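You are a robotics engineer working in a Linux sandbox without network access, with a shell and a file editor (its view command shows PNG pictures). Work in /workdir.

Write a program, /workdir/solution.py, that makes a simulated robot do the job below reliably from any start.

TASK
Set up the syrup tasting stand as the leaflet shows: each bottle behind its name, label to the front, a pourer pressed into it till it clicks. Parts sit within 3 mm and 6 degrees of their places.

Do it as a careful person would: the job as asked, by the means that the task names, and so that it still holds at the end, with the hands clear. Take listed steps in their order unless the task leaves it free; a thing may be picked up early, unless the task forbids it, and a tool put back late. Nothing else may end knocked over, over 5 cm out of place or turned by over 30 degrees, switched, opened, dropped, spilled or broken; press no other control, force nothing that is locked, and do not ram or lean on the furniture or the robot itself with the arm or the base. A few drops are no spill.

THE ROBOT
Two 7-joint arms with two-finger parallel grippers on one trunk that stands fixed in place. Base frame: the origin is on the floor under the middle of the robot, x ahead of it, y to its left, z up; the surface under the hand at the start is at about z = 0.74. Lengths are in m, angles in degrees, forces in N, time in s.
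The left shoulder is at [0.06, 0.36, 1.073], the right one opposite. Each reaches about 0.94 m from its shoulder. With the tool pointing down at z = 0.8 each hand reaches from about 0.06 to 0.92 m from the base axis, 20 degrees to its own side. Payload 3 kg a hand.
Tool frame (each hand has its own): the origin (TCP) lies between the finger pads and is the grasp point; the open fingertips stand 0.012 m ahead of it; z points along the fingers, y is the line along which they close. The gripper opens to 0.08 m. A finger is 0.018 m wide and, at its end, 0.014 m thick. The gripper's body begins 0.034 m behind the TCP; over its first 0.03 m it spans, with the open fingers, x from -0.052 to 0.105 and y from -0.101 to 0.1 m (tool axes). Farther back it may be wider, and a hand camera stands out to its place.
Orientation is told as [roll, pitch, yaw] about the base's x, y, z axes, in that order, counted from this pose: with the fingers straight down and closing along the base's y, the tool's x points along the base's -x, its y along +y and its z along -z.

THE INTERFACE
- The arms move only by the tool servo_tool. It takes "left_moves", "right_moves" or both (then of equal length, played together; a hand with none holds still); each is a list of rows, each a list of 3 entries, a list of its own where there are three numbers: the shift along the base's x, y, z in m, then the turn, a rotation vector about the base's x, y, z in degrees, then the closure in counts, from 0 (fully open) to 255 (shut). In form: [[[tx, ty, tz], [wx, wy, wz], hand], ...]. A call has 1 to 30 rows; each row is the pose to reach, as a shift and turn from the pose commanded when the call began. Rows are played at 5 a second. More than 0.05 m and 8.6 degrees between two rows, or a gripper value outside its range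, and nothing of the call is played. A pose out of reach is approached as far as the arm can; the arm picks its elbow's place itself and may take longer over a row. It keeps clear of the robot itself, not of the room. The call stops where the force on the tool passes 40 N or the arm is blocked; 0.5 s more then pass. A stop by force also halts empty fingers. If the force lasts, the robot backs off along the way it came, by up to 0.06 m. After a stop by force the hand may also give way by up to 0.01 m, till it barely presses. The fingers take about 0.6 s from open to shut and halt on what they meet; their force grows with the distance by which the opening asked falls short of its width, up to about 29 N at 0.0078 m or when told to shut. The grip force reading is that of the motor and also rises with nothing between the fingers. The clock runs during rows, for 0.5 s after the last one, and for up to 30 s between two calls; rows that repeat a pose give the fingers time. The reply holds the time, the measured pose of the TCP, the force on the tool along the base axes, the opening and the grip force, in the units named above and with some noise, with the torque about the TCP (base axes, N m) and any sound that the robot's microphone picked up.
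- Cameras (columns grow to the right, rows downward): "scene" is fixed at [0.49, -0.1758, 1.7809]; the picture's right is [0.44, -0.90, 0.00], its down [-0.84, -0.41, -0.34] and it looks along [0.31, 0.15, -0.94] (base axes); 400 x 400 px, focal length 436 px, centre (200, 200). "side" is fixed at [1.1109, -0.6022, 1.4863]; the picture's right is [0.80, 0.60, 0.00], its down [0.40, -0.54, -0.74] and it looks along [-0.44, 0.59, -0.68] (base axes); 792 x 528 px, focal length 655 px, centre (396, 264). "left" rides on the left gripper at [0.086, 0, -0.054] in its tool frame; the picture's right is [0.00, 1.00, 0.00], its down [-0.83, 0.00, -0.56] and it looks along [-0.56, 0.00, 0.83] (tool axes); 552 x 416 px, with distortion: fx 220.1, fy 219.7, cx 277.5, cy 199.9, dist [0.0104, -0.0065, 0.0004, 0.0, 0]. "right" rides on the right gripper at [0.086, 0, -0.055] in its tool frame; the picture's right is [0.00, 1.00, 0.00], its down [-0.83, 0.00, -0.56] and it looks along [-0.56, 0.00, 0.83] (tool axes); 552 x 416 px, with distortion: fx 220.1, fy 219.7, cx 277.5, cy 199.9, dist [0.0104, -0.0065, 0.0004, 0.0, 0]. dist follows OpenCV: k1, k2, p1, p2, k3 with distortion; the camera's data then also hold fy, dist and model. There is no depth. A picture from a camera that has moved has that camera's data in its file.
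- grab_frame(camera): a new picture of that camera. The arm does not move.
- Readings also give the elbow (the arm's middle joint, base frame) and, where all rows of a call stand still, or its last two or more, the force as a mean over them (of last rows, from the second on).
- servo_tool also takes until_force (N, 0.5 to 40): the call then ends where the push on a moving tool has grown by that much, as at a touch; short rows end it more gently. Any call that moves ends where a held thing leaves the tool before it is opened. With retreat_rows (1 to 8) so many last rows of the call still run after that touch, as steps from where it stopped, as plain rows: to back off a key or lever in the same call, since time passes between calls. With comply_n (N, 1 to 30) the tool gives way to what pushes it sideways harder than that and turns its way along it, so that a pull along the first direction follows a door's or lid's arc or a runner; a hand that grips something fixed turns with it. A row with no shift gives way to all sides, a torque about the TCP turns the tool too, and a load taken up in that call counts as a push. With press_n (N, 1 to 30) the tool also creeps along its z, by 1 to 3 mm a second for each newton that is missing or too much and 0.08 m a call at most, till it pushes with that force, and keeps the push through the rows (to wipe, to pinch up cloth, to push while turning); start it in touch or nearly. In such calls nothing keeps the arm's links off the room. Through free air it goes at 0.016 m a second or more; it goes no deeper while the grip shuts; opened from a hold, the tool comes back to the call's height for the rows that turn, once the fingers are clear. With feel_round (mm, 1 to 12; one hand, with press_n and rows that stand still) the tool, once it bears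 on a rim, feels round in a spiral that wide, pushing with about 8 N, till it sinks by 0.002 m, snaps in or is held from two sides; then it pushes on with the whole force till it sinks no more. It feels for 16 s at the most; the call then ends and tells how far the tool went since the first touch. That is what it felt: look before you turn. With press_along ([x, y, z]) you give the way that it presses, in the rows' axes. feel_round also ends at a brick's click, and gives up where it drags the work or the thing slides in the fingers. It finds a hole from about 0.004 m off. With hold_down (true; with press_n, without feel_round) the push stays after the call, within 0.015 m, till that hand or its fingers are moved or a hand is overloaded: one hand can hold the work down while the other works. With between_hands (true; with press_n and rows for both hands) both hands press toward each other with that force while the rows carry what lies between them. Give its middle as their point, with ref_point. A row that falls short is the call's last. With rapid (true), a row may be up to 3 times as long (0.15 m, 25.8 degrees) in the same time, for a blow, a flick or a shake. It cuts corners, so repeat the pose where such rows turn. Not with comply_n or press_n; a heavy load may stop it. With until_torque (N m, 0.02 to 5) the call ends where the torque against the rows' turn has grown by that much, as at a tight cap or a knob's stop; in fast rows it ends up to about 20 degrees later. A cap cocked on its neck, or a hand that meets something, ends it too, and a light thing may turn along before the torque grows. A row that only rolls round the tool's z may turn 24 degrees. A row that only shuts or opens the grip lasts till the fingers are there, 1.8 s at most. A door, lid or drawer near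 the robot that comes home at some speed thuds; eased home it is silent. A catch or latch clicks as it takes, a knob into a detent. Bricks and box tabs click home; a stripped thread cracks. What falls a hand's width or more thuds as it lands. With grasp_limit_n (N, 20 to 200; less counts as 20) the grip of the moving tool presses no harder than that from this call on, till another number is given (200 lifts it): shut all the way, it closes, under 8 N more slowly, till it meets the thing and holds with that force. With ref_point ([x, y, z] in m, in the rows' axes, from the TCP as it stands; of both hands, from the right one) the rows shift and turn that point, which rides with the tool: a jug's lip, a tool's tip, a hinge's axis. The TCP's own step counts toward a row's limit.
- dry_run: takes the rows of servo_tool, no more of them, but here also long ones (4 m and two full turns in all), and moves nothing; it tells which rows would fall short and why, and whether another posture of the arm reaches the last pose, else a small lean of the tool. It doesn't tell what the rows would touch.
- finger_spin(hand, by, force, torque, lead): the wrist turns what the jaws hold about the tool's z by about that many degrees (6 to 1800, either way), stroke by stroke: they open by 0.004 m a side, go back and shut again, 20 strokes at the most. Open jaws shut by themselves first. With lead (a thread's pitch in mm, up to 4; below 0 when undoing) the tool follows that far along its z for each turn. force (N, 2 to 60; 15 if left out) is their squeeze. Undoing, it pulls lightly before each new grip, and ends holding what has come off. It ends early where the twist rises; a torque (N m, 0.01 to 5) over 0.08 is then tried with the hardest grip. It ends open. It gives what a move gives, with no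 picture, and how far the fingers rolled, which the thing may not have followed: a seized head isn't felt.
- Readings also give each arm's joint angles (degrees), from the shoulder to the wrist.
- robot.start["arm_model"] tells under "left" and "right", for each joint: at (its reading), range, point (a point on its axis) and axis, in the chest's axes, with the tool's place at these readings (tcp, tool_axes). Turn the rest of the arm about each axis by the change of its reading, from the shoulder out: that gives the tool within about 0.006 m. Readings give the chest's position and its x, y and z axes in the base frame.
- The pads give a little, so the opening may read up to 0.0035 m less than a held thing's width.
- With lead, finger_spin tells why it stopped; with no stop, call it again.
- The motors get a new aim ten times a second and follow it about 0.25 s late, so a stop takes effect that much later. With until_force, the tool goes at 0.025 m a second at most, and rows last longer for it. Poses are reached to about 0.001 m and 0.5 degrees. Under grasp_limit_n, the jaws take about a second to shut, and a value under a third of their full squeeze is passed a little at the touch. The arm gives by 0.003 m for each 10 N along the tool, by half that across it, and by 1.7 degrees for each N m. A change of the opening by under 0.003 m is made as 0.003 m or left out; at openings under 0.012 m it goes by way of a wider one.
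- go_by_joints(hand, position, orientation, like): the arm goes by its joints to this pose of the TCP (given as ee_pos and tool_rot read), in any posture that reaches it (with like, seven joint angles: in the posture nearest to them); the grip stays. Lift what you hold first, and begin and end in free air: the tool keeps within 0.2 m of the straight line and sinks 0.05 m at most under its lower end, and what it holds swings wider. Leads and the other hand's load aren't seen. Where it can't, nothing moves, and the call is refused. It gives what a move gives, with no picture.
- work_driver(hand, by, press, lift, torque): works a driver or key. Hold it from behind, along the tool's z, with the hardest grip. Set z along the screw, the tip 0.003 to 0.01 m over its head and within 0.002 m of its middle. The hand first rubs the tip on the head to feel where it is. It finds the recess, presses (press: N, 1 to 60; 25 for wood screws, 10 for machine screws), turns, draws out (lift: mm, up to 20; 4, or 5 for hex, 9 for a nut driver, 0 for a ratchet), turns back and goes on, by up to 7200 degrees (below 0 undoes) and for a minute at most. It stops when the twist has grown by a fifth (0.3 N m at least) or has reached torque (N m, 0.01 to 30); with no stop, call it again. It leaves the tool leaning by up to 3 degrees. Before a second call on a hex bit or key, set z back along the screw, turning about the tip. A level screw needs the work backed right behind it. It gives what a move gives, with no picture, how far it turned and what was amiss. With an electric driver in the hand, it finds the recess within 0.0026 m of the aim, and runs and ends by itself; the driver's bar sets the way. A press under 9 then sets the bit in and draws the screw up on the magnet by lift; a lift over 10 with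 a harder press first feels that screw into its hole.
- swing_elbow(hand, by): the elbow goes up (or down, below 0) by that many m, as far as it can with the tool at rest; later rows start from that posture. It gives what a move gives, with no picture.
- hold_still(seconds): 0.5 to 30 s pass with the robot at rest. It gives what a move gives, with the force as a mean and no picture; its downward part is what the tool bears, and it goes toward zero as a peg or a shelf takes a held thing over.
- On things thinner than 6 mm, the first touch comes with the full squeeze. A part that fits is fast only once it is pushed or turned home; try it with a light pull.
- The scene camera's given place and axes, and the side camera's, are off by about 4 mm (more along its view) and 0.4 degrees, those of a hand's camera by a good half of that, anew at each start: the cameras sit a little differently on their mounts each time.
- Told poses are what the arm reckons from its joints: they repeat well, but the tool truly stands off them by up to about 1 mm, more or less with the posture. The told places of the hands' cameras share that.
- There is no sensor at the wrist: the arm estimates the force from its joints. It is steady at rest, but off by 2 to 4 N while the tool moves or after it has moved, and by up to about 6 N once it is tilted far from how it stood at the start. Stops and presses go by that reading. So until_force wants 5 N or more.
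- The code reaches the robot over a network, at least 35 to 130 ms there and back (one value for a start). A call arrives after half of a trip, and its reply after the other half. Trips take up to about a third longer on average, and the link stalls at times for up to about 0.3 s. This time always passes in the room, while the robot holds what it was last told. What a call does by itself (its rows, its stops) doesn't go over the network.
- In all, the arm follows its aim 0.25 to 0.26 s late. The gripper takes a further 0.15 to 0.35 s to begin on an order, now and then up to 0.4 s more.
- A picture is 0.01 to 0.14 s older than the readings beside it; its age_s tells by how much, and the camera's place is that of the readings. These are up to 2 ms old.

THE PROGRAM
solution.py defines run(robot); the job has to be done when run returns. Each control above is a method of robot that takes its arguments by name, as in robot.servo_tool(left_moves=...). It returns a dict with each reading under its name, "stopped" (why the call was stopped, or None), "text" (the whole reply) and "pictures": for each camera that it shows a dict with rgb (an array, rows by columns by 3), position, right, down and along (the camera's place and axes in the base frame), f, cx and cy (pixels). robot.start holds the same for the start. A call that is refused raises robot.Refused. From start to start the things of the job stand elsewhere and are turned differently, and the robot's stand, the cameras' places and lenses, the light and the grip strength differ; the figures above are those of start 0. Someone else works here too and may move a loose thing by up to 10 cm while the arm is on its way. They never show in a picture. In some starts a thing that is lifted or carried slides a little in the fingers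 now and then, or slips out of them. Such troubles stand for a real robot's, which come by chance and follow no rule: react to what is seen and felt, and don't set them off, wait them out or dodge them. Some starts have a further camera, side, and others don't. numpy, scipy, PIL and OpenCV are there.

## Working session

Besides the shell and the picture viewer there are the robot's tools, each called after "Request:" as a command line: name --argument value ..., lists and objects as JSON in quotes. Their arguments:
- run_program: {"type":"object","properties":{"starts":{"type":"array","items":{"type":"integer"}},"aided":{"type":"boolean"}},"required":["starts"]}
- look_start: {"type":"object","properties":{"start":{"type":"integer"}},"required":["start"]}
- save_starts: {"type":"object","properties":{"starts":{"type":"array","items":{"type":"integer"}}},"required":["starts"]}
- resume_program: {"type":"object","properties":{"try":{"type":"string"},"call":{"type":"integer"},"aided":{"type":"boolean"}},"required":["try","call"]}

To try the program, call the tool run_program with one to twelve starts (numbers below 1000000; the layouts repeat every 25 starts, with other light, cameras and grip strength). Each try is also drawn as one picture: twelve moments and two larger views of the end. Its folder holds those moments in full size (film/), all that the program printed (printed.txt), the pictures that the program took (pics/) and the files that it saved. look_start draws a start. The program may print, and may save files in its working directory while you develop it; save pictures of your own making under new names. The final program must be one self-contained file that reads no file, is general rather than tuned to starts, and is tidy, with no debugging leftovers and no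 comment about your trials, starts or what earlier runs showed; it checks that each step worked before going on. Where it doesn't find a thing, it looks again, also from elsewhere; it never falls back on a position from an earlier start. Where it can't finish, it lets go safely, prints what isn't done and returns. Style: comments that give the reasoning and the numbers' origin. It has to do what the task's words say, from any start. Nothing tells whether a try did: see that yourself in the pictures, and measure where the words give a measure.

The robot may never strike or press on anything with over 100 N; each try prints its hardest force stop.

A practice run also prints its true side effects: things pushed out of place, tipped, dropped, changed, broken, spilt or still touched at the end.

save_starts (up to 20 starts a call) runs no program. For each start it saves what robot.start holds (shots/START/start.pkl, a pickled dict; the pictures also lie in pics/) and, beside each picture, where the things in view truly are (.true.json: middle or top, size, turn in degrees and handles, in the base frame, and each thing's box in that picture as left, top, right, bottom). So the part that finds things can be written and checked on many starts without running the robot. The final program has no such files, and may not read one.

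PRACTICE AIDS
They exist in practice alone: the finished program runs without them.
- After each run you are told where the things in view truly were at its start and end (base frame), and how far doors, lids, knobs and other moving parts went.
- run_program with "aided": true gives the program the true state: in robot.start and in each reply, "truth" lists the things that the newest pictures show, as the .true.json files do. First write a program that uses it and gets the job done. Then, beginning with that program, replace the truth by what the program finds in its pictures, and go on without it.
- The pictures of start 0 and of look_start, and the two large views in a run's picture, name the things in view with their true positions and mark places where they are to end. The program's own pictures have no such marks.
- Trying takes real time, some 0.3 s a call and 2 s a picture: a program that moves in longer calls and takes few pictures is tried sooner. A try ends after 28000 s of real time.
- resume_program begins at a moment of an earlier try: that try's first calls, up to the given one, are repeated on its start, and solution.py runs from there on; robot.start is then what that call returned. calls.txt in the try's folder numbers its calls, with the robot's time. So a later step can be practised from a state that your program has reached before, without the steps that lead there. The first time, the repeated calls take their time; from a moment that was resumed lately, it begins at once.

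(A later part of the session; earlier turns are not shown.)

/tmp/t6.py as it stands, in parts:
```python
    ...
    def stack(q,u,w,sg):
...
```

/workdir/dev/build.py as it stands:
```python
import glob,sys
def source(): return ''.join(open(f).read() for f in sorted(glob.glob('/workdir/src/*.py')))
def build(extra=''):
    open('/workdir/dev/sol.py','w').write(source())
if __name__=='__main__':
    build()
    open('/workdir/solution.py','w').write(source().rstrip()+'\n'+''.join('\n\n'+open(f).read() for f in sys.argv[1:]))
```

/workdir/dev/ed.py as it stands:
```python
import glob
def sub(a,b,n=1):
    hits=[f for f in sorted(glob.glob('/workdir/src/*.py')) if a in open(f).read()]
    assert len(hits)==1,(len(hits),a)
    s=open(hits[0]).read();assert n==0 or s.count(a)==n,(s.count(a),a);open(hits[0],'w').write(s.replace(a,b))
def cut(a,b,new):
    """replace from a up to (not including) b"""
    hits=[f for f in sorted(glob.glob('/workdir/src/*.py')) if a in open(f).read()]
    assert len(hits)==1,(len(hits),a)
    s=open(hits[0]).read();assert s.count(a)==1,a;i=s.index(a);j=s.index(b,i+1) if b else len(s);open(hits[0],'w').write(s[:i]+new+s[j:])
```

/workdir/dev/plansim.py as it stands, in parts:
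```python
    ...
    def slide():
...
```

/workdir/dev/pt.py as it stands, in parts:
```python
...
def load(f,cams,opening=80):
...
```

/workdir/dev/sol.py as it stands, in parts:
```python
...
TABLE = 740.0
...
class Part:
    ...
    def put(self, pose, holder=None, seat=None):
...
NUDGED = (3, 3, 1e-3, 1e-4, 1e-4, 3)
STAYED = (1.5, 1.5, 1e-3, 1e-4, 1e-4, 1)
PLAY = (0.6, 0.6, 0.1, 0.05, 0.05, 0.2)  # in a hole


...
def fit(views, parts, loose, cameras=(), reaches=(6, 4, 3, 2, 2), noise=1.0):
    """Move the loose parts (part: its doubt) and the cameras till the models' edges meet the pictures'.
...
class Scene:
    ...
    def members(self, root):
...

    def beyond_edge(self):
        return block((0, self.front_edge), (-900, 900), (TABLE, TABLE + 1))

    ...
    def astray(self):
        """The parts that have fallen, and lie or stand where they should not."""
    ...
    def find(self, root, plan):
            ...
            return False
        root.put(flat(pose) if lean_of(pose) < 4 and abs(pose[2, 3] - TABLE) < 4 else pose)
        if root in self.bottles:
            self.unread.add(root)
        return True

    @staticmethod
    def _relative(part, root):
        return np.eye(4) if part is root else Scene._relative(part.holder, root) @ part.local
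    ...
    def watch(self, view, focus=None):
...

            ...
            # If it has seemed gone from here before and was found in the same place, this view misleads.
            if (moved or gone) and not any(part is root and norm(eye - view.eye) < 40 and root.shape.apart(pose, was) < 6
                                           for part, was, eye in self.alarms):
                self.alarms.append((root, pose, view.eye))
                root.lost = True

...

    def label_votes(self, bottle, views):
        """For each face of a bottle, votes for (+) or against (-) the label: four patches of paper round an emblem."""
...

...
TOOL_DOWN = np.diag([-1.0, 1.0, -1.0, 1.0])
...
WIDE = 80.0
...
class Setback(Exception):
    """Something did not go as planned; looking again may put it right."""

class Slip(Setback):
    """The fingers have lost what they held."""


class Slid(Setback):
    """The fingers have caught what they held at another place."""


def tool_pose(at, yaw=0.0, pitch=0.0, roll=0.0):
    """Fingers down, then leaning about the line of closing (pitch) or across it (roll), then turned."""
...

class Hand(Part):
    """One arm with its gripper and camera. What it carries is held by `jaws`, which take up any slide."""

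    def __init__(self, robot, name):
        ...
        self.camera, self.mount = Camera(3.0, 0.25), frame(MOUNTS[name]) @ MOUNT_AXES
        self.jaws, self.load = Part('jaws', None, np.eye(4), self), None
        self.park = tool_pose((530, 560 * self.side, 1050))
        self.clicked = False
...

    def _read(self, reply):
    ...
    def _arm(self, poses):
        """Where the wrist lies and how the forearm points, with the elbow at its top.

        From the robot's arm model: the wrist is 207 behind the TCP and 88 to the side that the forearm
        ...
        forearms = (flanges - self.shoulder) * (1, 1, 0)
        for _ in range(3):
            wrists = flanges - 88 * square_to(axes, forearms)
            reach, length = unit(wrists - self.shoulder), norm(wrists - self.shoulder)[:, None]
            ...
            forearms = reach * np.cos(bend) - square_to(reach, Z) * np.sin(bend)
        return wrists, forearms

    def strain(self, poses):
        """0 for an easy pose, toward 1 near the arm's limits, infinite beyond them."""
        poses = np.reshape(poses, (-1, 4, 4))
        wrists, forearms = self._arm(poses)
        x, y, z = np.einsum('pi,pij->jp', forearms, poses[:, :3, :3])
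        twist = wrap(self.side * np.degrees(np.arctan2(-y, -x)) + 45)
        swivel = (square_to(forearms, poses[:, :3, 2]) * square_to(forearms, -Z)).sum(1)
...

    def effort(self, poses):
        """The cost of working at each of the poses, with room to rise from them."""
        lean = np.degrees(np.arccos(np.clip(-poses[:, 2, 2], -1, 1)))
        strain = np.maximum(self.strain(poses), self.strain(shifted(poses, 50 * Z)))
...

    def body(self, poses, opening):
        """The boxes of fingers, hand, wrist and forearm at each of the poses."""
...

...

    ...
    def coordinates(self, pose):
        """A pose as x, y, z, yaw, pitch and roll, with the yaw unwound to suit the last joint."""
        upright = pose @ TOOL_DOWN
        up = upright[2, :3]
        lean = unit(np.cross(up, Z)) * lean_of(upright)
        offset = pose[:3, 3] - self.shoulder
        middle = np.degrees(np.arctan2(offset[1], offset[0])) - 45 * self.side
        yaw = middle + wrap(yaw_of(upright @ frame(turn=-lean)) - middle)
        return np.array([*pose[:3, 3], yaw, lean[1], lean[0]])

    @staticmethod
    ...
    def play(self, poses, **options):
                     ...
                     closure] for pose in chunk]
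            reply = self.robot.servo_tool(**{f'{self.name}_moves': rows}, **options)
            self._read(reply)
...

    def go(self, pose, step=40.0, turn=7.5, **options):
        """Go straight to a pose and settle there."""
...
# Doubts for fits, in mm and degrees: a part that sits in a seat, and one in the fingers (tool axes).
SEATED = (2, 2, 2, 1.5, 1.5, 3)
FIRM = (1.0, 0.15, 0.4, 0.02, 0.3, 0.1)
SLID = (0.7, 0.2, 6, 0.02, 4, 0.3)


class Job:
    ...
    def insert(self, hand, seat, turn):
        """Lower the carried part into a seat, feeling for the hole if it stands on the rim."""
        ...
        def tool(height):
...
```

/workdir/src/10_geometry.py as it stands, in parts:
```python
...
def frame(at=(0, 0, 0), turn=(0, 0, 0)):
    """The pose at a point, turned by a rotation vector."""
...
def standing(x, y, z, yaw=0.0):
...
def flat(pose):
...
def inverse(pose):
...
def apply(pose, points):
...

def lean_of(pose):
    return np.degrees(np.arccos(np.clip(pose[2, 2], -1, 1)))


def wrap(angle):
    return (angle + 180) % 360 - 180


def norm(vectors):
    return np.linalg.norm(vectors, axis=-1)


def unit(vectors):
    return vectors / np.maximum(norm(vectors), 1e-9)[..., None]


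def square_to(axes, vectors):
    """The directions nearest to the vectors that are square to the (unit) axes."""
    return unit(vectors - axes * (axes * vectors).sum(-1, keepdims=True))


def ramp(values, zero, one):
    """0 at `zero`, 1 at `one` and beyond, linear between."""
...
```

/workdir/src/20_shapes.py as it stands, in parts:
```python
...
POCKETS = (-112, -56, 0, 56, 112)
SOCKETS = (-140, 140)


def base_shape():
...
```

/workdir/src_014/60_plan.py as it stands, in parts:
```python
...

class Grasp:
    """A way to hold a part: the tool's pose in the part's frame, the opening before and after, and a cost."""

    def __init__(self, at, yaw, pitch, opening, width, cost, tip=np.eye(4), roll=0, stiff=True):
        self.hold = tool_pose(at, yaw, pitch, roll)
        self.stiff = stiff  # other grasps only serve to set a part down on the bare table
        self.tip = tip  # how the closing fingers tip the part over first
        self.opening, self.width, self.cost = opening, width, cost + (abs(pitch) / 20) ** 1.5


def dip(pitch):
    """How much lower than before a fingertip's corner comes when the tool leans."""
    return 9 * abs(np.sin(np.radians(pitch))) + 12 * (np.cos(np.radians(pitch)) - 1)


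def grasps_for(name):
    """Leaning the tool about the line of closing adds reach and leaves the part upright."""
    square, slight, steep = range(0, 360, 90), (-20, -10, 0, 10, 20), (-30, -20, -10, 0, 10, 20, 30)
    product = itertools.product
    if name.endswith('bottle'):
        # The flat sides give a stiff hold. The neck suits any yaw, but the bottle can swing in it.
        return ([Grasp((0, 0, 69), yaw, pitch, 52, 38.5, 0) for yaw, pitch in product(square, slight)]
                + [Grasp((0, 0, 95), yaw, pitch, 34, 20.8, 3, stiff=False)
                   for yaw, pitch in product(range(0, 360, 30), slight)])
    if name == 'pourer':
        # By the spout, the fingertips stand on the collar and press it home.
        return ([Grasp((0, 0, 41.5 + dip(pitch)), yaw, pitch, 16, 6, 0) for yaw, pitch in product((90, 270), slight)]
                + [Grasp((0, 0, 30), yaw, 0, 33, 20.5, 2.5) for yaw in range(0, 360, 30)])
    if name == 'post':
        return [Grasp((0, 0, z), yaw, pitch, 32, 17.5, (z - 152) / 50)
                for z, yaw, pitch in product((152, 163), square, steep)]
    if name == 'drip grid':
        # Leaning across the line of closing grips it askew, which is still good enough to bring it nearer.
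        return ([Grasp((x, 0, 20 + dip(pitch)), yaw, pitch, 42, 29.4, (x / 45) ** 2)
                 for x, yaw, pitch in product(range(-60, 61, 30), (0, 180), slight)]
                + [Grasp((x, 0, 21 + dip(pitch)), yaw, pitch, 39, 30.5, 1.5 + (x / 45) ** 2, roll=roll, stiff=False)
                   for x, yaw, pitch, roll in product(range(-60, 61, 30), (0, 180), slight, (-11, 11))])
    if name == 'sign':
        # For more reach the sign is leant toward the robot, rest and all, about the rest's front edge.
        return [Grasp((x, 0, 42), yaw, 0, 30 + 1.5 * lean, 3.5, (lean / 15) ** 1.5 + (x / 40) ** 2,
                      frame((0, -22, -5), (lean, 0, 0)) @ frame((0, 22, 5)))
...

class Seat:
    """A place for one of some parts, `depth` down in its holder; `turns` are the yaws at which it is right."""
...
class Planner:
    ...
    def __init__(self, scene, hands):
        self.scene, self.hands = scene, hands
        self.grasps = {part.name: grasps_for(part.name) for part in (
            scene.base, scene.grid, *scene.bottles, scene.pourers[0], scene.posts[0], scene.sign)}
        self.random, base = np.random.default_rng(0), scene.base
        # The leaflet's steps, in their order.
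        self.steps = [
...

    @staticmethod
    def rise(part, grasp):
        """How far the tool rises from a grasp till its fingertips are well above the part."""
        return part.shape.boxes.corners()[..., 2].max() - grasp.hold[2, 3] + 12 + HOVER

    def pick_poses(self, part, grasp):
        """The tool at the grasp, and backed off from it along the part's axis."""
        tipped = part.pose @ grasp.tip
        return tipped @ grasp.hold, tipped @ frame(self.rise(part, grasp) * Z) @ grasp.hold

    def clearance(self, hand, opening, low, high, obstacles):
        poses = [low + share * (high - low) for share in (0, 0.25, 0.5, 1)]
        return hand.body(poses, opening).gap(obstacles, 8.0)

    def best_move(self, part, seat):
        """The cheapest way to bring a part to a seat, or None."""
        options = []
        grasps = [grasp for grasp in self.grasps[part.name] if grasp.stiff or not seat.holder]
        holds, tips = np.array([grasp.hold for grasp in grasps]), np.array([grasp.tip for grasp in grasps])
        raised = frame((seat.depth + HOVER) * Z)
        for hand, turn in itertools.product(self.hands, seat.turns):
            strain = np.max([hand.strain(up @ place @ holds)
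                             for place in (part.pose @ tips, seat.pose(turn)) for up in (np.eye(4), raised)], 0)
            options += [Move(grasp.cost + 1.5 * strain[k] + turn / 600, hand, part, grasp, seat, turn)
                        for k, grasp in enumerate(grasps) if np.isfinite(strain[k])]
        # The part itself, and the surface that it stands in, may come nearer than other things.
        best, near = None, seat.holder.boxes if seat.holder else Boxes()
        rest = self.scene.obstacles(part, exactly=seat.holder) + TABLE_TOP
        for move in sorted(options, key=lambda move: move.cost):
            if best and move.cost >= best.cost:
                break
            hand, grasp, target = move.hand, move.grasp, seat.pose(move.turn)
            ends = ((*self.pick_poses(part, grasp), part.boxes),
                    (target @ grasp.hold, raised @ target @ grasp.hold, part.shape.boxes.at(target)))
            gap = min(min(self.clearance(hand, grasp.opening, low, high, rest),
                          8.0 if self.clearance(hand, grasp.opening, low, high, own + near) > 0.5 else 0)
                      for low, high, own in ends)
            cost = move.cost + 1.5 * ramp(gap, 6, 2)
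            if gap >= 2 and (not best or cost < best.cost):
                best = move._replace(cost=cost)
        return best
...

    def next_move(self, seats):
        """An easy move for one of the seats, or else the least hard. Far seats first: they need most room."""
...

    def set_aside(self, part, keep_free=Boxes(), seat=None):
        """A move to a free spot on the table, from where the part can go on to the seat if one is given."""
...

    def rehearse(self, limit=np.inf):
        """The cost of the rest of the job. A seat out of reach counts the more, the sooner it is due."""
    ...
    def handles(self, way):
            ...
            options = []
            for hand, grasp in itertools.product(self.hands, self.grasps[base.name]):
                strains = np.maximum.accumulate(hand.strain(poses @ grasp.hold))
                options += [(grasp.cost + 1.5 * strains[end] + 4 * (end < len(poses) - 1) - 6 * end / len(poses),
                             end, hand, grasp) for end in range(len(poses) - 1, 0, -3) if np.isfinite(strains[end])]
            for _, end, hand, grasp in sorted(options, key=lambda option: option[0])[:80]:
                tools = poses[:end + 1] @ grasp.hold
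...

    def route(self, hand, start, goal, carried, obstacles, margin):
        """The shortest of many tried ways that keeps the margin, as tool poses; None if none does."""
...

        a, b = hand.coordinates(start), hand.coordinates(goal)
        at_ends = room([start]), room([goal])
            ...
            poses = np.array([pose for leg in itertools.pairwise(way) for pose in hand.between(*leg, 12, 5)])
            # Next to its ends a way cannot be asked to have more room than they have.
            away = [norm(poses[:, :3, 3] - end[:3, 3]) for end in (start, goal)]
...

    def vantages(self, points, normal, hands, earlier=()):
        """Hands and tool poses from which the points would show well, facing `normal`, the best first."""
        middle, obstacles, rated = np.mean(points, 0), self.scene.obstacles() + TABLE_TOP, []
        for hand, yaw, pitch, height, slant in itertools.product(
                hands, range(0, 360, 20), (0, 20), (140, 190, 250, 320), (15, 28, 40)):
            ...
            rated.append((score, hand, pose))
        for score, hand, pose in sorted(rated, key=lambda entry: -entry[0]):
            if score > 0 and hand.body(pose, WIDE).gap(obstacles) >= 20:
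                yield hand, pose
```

```bash
cd /workdir && cat > /tmp/e.py <<'E'
import sys;sys.path.insert(0,'/workdir/dev')
from ed import *
# ---- hand
sub('''        """Where the wrist lies and how the forearm points, with the elbow at its top.
''','''        """Where the wrist lies, how the forearm points and the last joint's angle, with the elbow at its top.
''')
sub('''        for _ in range(3):
            wrists = flanges''','''        for _ in range(5):
            wrists = flanges''')
sub('''        return wrists, forearms

''','''        x, y, _ = np.einsum('pi,pij->jp', forearms, poses[:, :3, :3])
        return wrists, forearms, wrap(self.side * np.degrees(np.arctan2(-y, -x)) + 45) - 45

''')
cut('''        wrists, forearms = self._arm(poses)
        x, y, z''','''    def effort(''','''        (wrists, forearms, twists), axes = self._arm(poses), poses[:, :3, 2]
        strain = np.max([
            (norm(wrists - self.shoulder) - 685) / 25,  # stretched out, the arm is 719 long
            (np.abs(twists + 45) - 130) / 17,  # the last joint spans -209 to 119, less what the elbow's swing takes
            (25 - angle(forearms, axes)) / 15,  # with the tool in line with the forearm, the wrist flips
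            (angle(square_to(forearms, axes), square_to(forearms, -Z)) - 80) / 30], 0)  # the forearm's roll
        return np.where(strain > 1, np.inf, np.maximum(strain, 0))

''')
cut('''        lean = np.degrees(np.arccos(np.clip(-poses[:, 2, 2]''','''    def body(''','''        lean = angle(poses[:, :3, 2], -Z)
        strain = np.maximum(self.strain(poses), self.strain(shifted(poses, 50 * Z)))
        return np.where(lean < 70, 0.5 * (lean / 20) ** 1.5 + 1.2 * strain, np.inf)

''')
sub("wrists, forearms = self._arm(poses)\n\n        def at_wrists","wrists, forearms, _ = self._arm(poses)\n\n        def at_wrists")
cut('''        upright = pose @ TOOL_DOWN
        up =''','''    @staticmethod
    def between''','''        upright = pose @ TOOL_DOWN
        lean = unit(np.cross(upright[2, :3], Z)) * lean_of(upright)
        x, y, _ = pose[:3, 3] - self.shoulder
        roughly = np.degrees(np.arctan2(y, x)) + self.side * self._arm(pose[None])[2][0]
        yaw = roughly + wrap(yaw_of(upright @ frame(turn=-lean)) - roughly)
        return np.array([*pose[:3, 3], yaw, lean[1], lean[0]])

''')
cut('''def lean_of(pose):''','''def square_to(''','''def lean_of(pose):
    return angle(pose[:3, 2], Z)


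def wrap(degrees):
    return (degrees + 180) % 360 - 180


def norm(vectors):
    return np.linalg.norm(vectors, axis=-1)


def unit(vectors):
    return vectors / np.maximum(norm(vectors), 1e-9)[..., None]


def angle(first, second):
    """The angles between unit vectors."""
    return np.degrees(np.arccos(np.clip((first * second).sum(-1), -1, 1)))


''')
sub('''class Slid(Setback):
    """The fingers have caught what they held at another place."""


''','')
sub('''class Slip(Setback):
    """The fingers have lost what they held."""


''','')
sub('''class Hand(Part):''','''def way_up(tool):
    """The steepest way that slides the fingers along what is between them."""
    return square_to(tool[:3, 1], Z)


class Hand(Part):''')
sub('''        self.jaws, self.load = Part('jaws', None, np.eye(4), self), None
''','''        self.jaws, self.load = Part('jaws', None, np.eye(4), self), None
''')
cut('''            reply = self.robot.servo_tool(**''','''    def go(self''','''            width, reply = self.opening, self.robot.servo_tool(**{f'{self.name}_moves': rows}, **options)
            self._read(reply)
            # A press holds the tool back by 3 mm for each 10 N; more than that is a shortfall.
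            behind = norm((self.pose - chunk[-1])[:3, 3]) > 7 + 0.4 * abs(self.push)
            self.aim = self.pose if reply['stopped'] or behind else chunk[-1]
            if self.load and (self.opening < width - 2.5 or 'left the tool' in (reply['stopped'] or '')):
                self._slipped()
            if reply['stopped'] or behind:
                return False
        return True

    def _slipped(self):
        """The fingers have either shut on nothing, or caught the part at another place."""
        self._read(self.robot.hold_still(seconds=1))
        if self.opening > 1.5:
            raise Setback(f'the {self.load.name} slid through the fingers')
        dropped, self.load = self.load, None
        dropped.put(standing(*dropped.boxes.limits().mean(0)[:2], TABLE, yaw_of(dropped.pose)))
        dropped.lost = True
        raise Setback(f'the {dropped.name} slipped out of the fingers')

    def hold(self, part, pose):
        """Note that a part is in the fingers. The jaws' z points the way in which it would slide."""
        down, across = -way_up(self.pose), self.pose[:3, 1]
        jaws = self.pose.copy()
        jaws[:3, :3] = np.stack([np.cross(across, down), across, down], 1)
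        self.jaws.put(jaws, self)
        part.put(pose, self.jaws)
        self.load = part

    @property
    def carried(self):
        """The boxes of the load in the tool frame."""
        return self.load.boxes.at(inverse(self.pose)) if self.load else Boxes()

''')
# ---- scene
sub('''    def beyond_edge(self):''','''    def hazards(self):
        """The room in which lost things may stand: nobody moves one by more than 100."""
        zones = []
        for root in self.parts:
            if root.lost and root.local is not None:
                low, high = together(part.boxes for part in self.members(root)).limits()
                zones.append(block(*zip(low - 100, high + (100, 100, 0))))
        return together(zones)

    def beyond_edge(self):''')
sub('''        root.put(flat(pose) if lean_of(pose) < 4 and abs(pose[2, 3] - TABLE) < 4 else pose)
        if root in self.bottles:
            self.unread.add(root)
        return True
''','''        root.put(flat(pose) if lean_of(pose) < 4 and abs(pose[2, 3] - TABLE) < 4 else pose)
        if root in self.bottles:
            # Till its label is read, the face that looks up the most counts as the front.
            root.put(min((root.pose @ standing(0, 0, 0, yaw) for yaw in SQUARE), key=lambda pose: pose[2, 1]))
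            self.unread.add(root)
        return True
''')
sub('''SOCKETS = (-140, 140)
''','''SOCKETS = (-140, 140)
SQUARE = (0, 90, 180, 270)
''')
sub('''            if (moved or gone) and not any(part is root and norm(eye - view.eye) < 40 and root.shape.apart(pose, was) < 6
                                           for part, was, eye in self.alarms):
''','''            misleads = any(part is root and norm(eye - view.eye) < 40 and root.shape.apart(pose, was) < 6
                           for part, was, eye in self.alarms)
            if (moved or gone) and not misleads:
''')
sub('''    def label_votes(self''','''    def faults(self, views):
        """The seated parts that the pictures plainly do not show in their seats. Clicked pourers are fast."""
        seated = [part for part in self.kit if part.seat]
        report = fit(views, self.parts, {self.base: NUDGED} | dict.fromkeys(seated, SEATED))
        faults = [part for part in seated if part not in self.pourers and (
            report[part][0] >= 40 and report[part][1] < 0.25 or part.shape.apart(part.local, part.nominal) > 8)]
        for part in seated:
            part.local = part.nominal
        return faults + [bottle for bottle in self.bottles
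                         if bottle.seat and bottle not in faults and self.label_votes(bottle, views)[0] < -0.9]

    def label_votes(self''')
sub('''PLAY = (0.6, 0.6, 0.1, 0.05, 0.05, 0.2)  # in a hole
''','''SEATED = (2, 2, 2, 1.5, 1.5, 3)
PLAY = (0.6, 0.6, 0.1, 0.05, 0.05, 0.2)  # in a hole
FIRM = (1.0, 0.15, 0.4, 0.02, 0.3, 0.1)  # between the pads
SLID = (0.7, 0.2, 6, 0.02, 4, 0.3)
''')
# ---- plan
cut('''class Grasp:''','''class Seat:''','''class Grasp:
    """A way to hold a part: the tool's pose in the part's frame, the opening before and after, and a cost."""

    def __init__(self, hold, opening, width, cost=0.0, stiff=True, tip=np.eye(4)):
        self.hold, self.opening, self.width, self.cost = hold, opening, width, cost
        self.stiff = stiff  # other grasps only serve to set a part down on the bare table
        self.tip = tip  # how the closing fingers tip the part over first


def dip(pitch):
    """How much lower than before a fingertip's corner comes when the tool leans."""
    return 9 * abs(np.sin(np.radians(pitch))) + 12 * (np.cos(np.radians(pitch)) - 1)


def grasps_from_above(name):
    """Leaning the tool about the line of closing adds reach and leaves the part upright."""
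    slight, around, product = range(-20, 21, 10), range(0, 360, 30), itertools.product
    if name.endswith('bottle'):
        # The flat sides give a stiff hold. The neck suits any yaw, but the bottle can swing in it.
        return ([Grasp(tool_pose(69 * Z, yaw, pitch), 52, 38.5) for yaw, pitch in product(SQUARE, slight)]
                + [Grasp(tool_pose(95 * Z, yaw, pitch), 34, 20.8, 3, False) for yaw, pitch in product(around, slight)])
    if name == 'pourer':
        # By the spout, the fingertips stand on the collar and press it home.
        return ([Grasp(tool_pose((41.5 + dip(pitch)) * Z, yaw, pitch), 16, 6)
                 for yaw, pitch in product((90, 270), slight)]
                + [Grasp(tool_pose(30 * Z, yaw), 33, 20.5, 2.5) for yaw in around])
    if name == 'post':
        return [Grasp(tool_pose(z * Z, yaw, pitch), 32, 17.5, (z - 152) / 50)
                for z, yaw, pitch in product((152, 163), SQUARE, range(-30, 31, 10))]
    if name == 'drip grid':
        # Leaning across the line of closing grips it askew, which is still good enough to bring it nearer.
        holds = list(product(range(-60, 61, 30), (0, 180), slight))
        return ([Grasp(tool_pose((x, 0, 20 + dip(pitch)), yaw, pitch), 42, 29.4, (x / 45) ** 2)
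                 for x, yaw, pitch in holds]
                + [Grasp(tool_pose((x, 0, 21 + dip(pitch)), yaw, pitch, roll), 39, 30.5, 1.1 + (x / 45) ** 2, False)
                   for (x, yaw, pitch), roll in product(holds, (-11, 11))])
    if name == 'sign':
        # For more reach the sign is leant toward the robot, rest and all, about the rest's front edge.
        return [Grasp(tool_pose((x, 0, 42), yaw), 30 + 1.5 * lean, 3.5, (lean / 20) ** 1.5 + (x / 40) ** 2,
                      tip=frame((0, -22, -5), lean * X) @ frame((0, 22, 5)))
                for x, yaw, lean in product((-40, 0, 40), (0, 180), (0, 6, 12, 17, 22))]
    # The base is slid by a rib between two pockets, an end wall, or the wall behind a pocket.
    walls = ([(x, 6, 90, 27, 15, 0) for x in (-84, -28, 28, 84)] + [(x, 6, 90, 40, 27.4, 0) for x in (-146, 146)]
             + [(x, 47, 0, 54, 41.5, 1.5) for x in POCKETS])
    return [Grasp(tool_pose((x, y, 28 + dip(pitch)), yaw + flip, pitch), opening, width, cost + (x / 110) ** 2)
            for (x, y, yaw, opening, width, cost), flip, pitch in product(walls, (0, 180), slight)]


def grasps_from_aside(name):
    """For a part that has fallen over. Held at about 45 degrees, it can be stood up in one turn."""
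    # Where along its axis it can be held: height, width, the yaws that suit there, and a cost.
    around = range(0, 360, 30)
    places = {'bottle': ((62, 38.5, SQUARE, 0), (38, 38.5, SQUARE, 0.5), (90, 20.8, around, 3)),
              'post': ((150, 17.5, SQUARE, 0), (90, 17.5, SQUARE, 1)), 'pourer': ((21, 20.5, around, 0),)}
    grasps = []
    for z, width, yaws, cost in places.get(name.split()[-1], ()):
        # Where something is in the way, the fingers reach less deep or open less wide.
        for yaw, pitch, side, (shallow, dear), spare in itertools.product(
                yaws, (30, 45, 60, 90, 120), (-1, 1), ((0.2, 0), (0.55, 0.4), (0.9, 1.2)), (18, 10)):
            at = apply(standing(0, 0, z, yaw), side * shallow * width / 2 * X)
            grasps.append(Grasp(tool_pose(at, yaw, side * pitch), width + spare, width, cost + dear + 0.6 * (spare < 18)))
    return grasps


''')
cut('''        self.grasps = {part.name''','''        # The leaflet's steps''','''        names, base = {part.name for part in (scene.base, *scene.kit)}, scene.base
        self.from_above = {name: grasps_from_above(name) for name in names}
        self.from_aside = {name: grasps_from_aside(name) for name in names}
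        self.random = np.random.default_rng(0)
        # Parts that cannot stand by themselves go back into their holders when they have to be put down.
        self.homes = {part: Seat(f'the {part.name} in its holder', [], part.holder, part.local,
                                 part.holder.shape.boxes.limits()[1, 2] - part.local[2, 3], (0, 180))
                      for part in scene.kit if part.holder}
''')
cut('''    @staticmethod
    def rise(part, grasp):''','''    def next_move(''','''    @staticmethod
    def above(part, pose, tool):
        """The tool backed off from a part in that pose till its fingertips are well above it."""
        up = way_up(tool)
        return shifted(tool, (((part.shape.boxes.at(pose).corners() - tool[:3, 3]) @ up).max() + 12 + HOVER) * up)

    def pick_poses(self, part, grasp):
        """The tool at the grasp, and backed off from it."""
        low = part.pose @ grasp.tip @ grasp.hold
        return low, self.above(part, part.pose @ grasp.tip, low)

    def clearance(self, hand, grasp, low, high, own, others):
        """The room, up to 8, that the open hand has on its way down. The `own` boxes need only be missed."""
        body = hand.body([low + share * (high - low) for share in (0, 0.25, 0.5, 1)], grasp.opening)
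        gap = body.gap(others, 8.0)
        return gap if gap < 2 or body.gap(own, 1.0) > 0.5 else 0.0

    def ways_to_hold(self, part):
        """Hands and grasps for a part; for one that is carried, those that it is held with."""
        for hand in self.hands:
            if hand.load is part:
                return {hand: [Grasp(inverse(part.pose) @ hand.pose, min(hand.opening + 12, WIDE), hand.opening)]}
        odd = self.from_aside[part.name] if part in self.scene.astray() else []
        return dict.fromkeys(self.hands, self.from_above[part.name] + odd)

    def ways_to_take(self, part):
        """Those of the ways to hold a part that there is reach and room for where it is."""
        others, ways = self.scene.obstacles(part) + TABLE_TOP, self.ways_to_hold(part)
        for hand, grasps in ways.items():
            if not hand.load:
                efforts = hand.effort(part.pose @ [grasp.tip @ grasp.hold for grasp in grasps])
                ways[hand] = [grasp for grasp, effort in zip(grasps, efforts) if np.isfinite(effort)
                              and self.clearance(hand, grasp, *self.pick_poses(part, grasp), part.boxes, others) >= 2]
        return {hand: grasps for hand, grasps in ways.items() if grasps}

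    def best_move(self, part, seat, ways=None):
        """The cheapest way to bring a part to a seat, or None."""
        options = []
        for (hand, grasps), turn in itertools.product((ways or self.ways_to_hold(part)).items(), seat.turns):
            holds, tips = np.array([grasp.hold for grasp in grasps]), np.array([grasp.tip for grasp in grasps])
            efforts = hand.effort(seat.pose(turn) @ holds) + (0 if hand.load else hand.effort(part.pose @ tips @ holds))
            options += [Move(grasp.cost + effort + turn / 600, hand, part, grasp, seat, turn)
                        for grasp, effort in zip(grasps, efforts)
                        if np.isfinite(effort) and (grasp.stiff or not seat.holder)]
        # The part itself, and the surface that it stands in, may come nearer than other things.
        best, near = None, seat.holder.boxes if seat.holder else Boxes()
        others = self.scene.obstacles(part, exactly=seat.holder) + TABLE_TOP
        for move in sorted(options, key=lambda move: move.cost):
            if best and move.cost >= best.cost:
                break
            hand, grasp, target = move.hand, move.grasp, seat.pose(move.turn)
            low = target @ grasp.hold
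            gap = self.clearance(hand, grasp, low, shifted(low, (seat.depth + HOVER) * Z),
                                 near + (Boxes() if hand.load else part.shape.boxes.at(target)), others)
            if gap >= 2 and not hand.load:
                gap = min(gap, self.clearance(hand, grasp, *self.pick_poses(part, grasp), near + part.boxes, others))
            cost = move.cost + 1.5 * ramp(gap, 6, 2)
            if gap >= 2 and (not best or cost < best.cost):
                best = move._replace(cost=cost)
        return best

    def can_take(self, part):
        return self.best_move(part, Seat('where it is', [], None, part.pose, 0)) is not None

''')
cut('''    def set_aside(self''','''    def rehearse(''','''    def set_aside(self, part, keep_free=Boxes(), seat=None, rest=np.eye(4), yaw=None):
        """A move to a free spot on the table, from where the part can go on to the seat if one is given.

        It is to rest there in the given pose, turned by about that yaw."""
        scene, rated, ways = self.scene, [], self.ways_to_take(part)
        spots = np.array(list(itertools.product(np.arange(scene.front_edge + 40, 820, 20), range(-560, 561, 20))))
        others = scene.obstacles(part) + scene.hazards() + keep_free
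        low, high = part.shape.boxes.at(rest).limits()
        footprint = [(x, y, 0) for x, y in itertools.product(*np.linspace(low[:2], high[:2], 5).T)]
        for turn in range(-180, 180, 45):
            turned = standing(0, 0, TABLE, (yaw or 0) + turn)
            points = spots[:, None] + apply(turned, footprint)[:, :2]
            room = np.minimum(others.room(points), scene.beyond_edge().room(points) + 10).min(1)
            costs = (norm(spots - part.pose[:2, 3]) / 300 + np.abs(spots[:, 0] - 640) / 200 + 2 * ramp(room, 60, 30)
                     + (0 if yaw is None else (90 - abs(abs(turn) - 90)) / 90))
            rated += [(costs[k], shifted(turned @ rest, (*spots[k], 0))) for k in np.nonzero(room > 30)[0]]
        rated.sort(key=lambda entry: entry[0])
        best = (25.0, None)
        # The best spots are much alike, so the search spreads out ever faster.
        for rank in np.unique(np.geomspace(1, len(rated), 160).astype(int)) if ways and rated else ():
            cost, pose = rated[rank - 1]
            if cost < best[0] and (move := self.best_move(part, Seat('a free spot', [], None, pose, 0), ways)):
                cost += move.cost
                if seat and cost < best[0]:
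                    with self.imagining():
                        part.put(pose)
                        onward = self.best_move(part, seat)
                    cost += onward.cost if onward and onward.cost < AWKWARD else np.inf
                best = min(best, (cost, move), key=lambda entry: entry[0])
        return best[1]

    def put_away(self, part):
        """A move that gets a fallen or carried part upright in a safe place, or else lays it where that is easy."""
        move = self.best_move(part, self.homes[part]) if part in self.homes else self.set_aside(part)
        if not move and self.from_aside[part.name]:
            # On its back and across the arm's reach, the wrist turns it upright with ease.
            move = self.set_aside(part, rest=part.shape.resting(-90 * X), yaw=0)
        return move

    def make_room(self, part):
        """A move that takes away a bottle or the grid that keeps the fingers from a part."""
        scene = self.scene
        for other in sorted([scene.grid, *scene.bottles], key=lambda other: other.boxes.gap(part.boxes, 150)):
            if other is not part and other.boxes.gap(part.boxes, 150) < 150:
                with self.imagining():
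                    other.lost = True
                    helps = self.ways_to_take(part)
                if helps and (move := self.set_aside(other, part.boxes.grown(100))):
                    return move
        return None

''')
sub("self.grasps[base.name]","self.from_above[base.name]")
sub('''                strains = np.maximum.accumulate(hand.strain(poses @ grasp.hold))
                options += [(grasp.cost + 1.5 * strains[end] + 4 * (end < len(poses) - 1) - 6 * end / len(poses),
                             end, hand, grasp) for end in range(len(poses) - 1, 0, -3) if np.isfinite(strains[end])]
''','''                efforts = np.maximum.accumulate(hand.effort(poses @ grasp.hold))
                options += [(grasp.cost + 1.6 * efforts[end] + 4 * (end < len(poses) - 1) - 6 * end / len(poses),
                             end, hand, grasp) for end in range(len(poses) - 1, 0, -3) if np.isfinite(efforts[end])]
''')
cut('''    def route(self''','''        a, b = hand.coordinates(start)''','''    def route(self, hand, goal, margin):
        """The shortest of many tried ways that keeps the margin, as tool poses; None if none does."""
        start, carried = hand.aim, hand.carried
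        obstacles = self.scene.obstacles(hand) + self.scene.hazards() + TABLE_TOP

        def room(poses):
            return (hand.body(poses, hand.opening if hand.load else WIDE) + carried.at(poses)).gap(obstacles, margin)

''')
cut('''            # Next to its ends a way''','''    def vantages(''','''            # Next to its ends and straight above them, a way cannot be asked to have more room than they have.
            first, last = ((norm(offsets) < 40) | (norm(offsets[:, :2]) < 1)
                           for offsets in (poses[:, :3, 3] - end[:3, 3] for end in (start, goal)))
            stretches = (~first & ~last, margin), (first & ~last, at_ends[0]), (last & ~first, at_ends[1]), (
                first & last, min(at_ends))
            if (hand.strain(poses) <= np.where(first, strain, 1)).all() and all(
                    room(poses[pick]) >= least - 0.5 for pick, least in stretches if pick.any()):
                return [tool_pose(at[:3], *at[3:]) for at in way[1:]]
        return None

''')
sub('''        middle, obstacles, rated = np.mean(points, 0), self.scene.obstacles() + TABLE_TOP, []
''','''        middle, obstacles, rated = np.mean(points, 0), self.scene.obstacles(*hands) + TABLE_TOP, []
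''')
sub('''        for score, hand, pose in sorted(rated, key=lambda entry: -entry[0]):
            if score > 0 and hand.body(pose, WIDE).gap(obstacles) >= 20:
''','''        obstacles += self.scene.hazards()
        for score, hand, pose in sorted(rated, key=lambda entry: -entry[0]):
            if score > 0 and (hand.body(pose, WIDE) + hand.carried.at(pose)).gap(obstacles) >= 20:
''')
E
python3 /tmp/e.py && python3 dev/build.py && python3 -c "
import sys;sys.path.insert(0,'dev');import sol" && grep -n "def route" -A48 src/60_plan.py
```

```text
352:    def route(self, hand, goal, margin):
353-        """The shortest of many tried ways that keeps the margin, as tool poses; None if none does."""
354-        start, carried = hand.aim, hand.carried
355-        obstacles = self.scene.obstacles(hand) + self.scene.hazards() + TABLE_TOP
356-
357-        def room(poses):
358-            return (hand.body(poses, hand.opening if hand.load else WIDE) + carried.at(poses)).gap(obstacles, margin)
359-
360-        a, b = hand.coordinates(start), hand.coordinates(goal)
361-        at_ends = room([start]), room([goal])
362-        if at_ends[1] < 2:
363-            return None
364-        ways = [[a, b]]
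365-        for top in max(a[2], b[2]) + np.arange(0, 260, 20):
366-            ways.append([a, np.r_[a[:2], top, a[3:]], np.r_[b[:2], top, b[3:]], b])
367-        for count in (1, 2) * 150:
368-            vias = a + np.sort(self.random.uniform(-0.2, 1.2, (count, 6)).clip(0, 1), 0) * (b - a)
369-            vias[:, :2] += self.random.normal(0, 45, (count, 2))
370-            vias[:, 3] += self.random.normal(0, 15, count)
371-            vias[:, 2] += self.random.uniform(0, 200)
372-            ways.append([a, *vias, b])
373-        strain, hanging = max(1, hand.strain(start)[0]), carried.corners()[..., 2].max(initial=12)
374-
375-        def length(way):
376-            # Someone may move a bottle at any time, so ways that pass above their height are preferred.
377-            legs, heights = np.diff(way, axis=0), np.array(way)[:, 2] - hanging
378-            low = ramp(np.minimum(heights[1:], heights[:-1]), ABOVE_BOTTLES, ABOVE_BOTTLES - 15)
379-            return norm(legs[:, :3]).sum() + np.abs(legs[:, 3]).sum() + 30 * len(way) + 3 * low @ norm(legs[:, :2])
380-
381-        for way in sorted(ways, key=length):
382-            poses = np.array([pose for leg in itertools.pairwise(way) for pose in hand.between(*leg, 12, 5)])
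383-            # Next to its ends and straight above them, a way cannot be asked to have more room than they have.
384-            first, last = ((norm(offsets) < 40) | (norm(offsets[:, :2]) < 1)
385-                           for offsets in (poses[:, :3, 3] - end[:3, 3] for end in (start, goal)))
386-            stretches = (~first & ~last, margin), (first & ~last, at_ends[0]), (last & ~first, at_ends[1]), (
387-                first & last, min(at_ends))
388-            if (hand.strain(poses) <= np.where(first, strain, 1)).all() and all(
389-                    room(poses[pick]) >= least - 0.5 for pick, least in stretches if pick.any()):
390-                return [tool_pose(at[:3], *at[3:]) for at in way[1:]]
391-        return None
392-
393-    def vantages(self, points, normal, hands, earlier=()):
394-        """Hands and tool poses from which the points would show well, facing `normal`, the best first."""
395-        middle, obstacles, rated = np.mean(points, 0), self.scene.obstacles(*hands) + TABLE_TOP, []
396-        for hand, yaw, pitch, height, slant in itertools.product(
397-                hands, range(0, 360, 20), (0, 20), (140, 190, 250, 320), (15, 28, 40)):
398-            eye = middle + apply(standing(0, 0, height, yaw), -height * np.tan(np.radians(slant + pitch)) * X)
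399-            pose = tool_pose((0, 0, 0), yaw, -pitch)
400-            pose[:3, 3] = eye - apply(pose, hand.mount[:3, 3])
```

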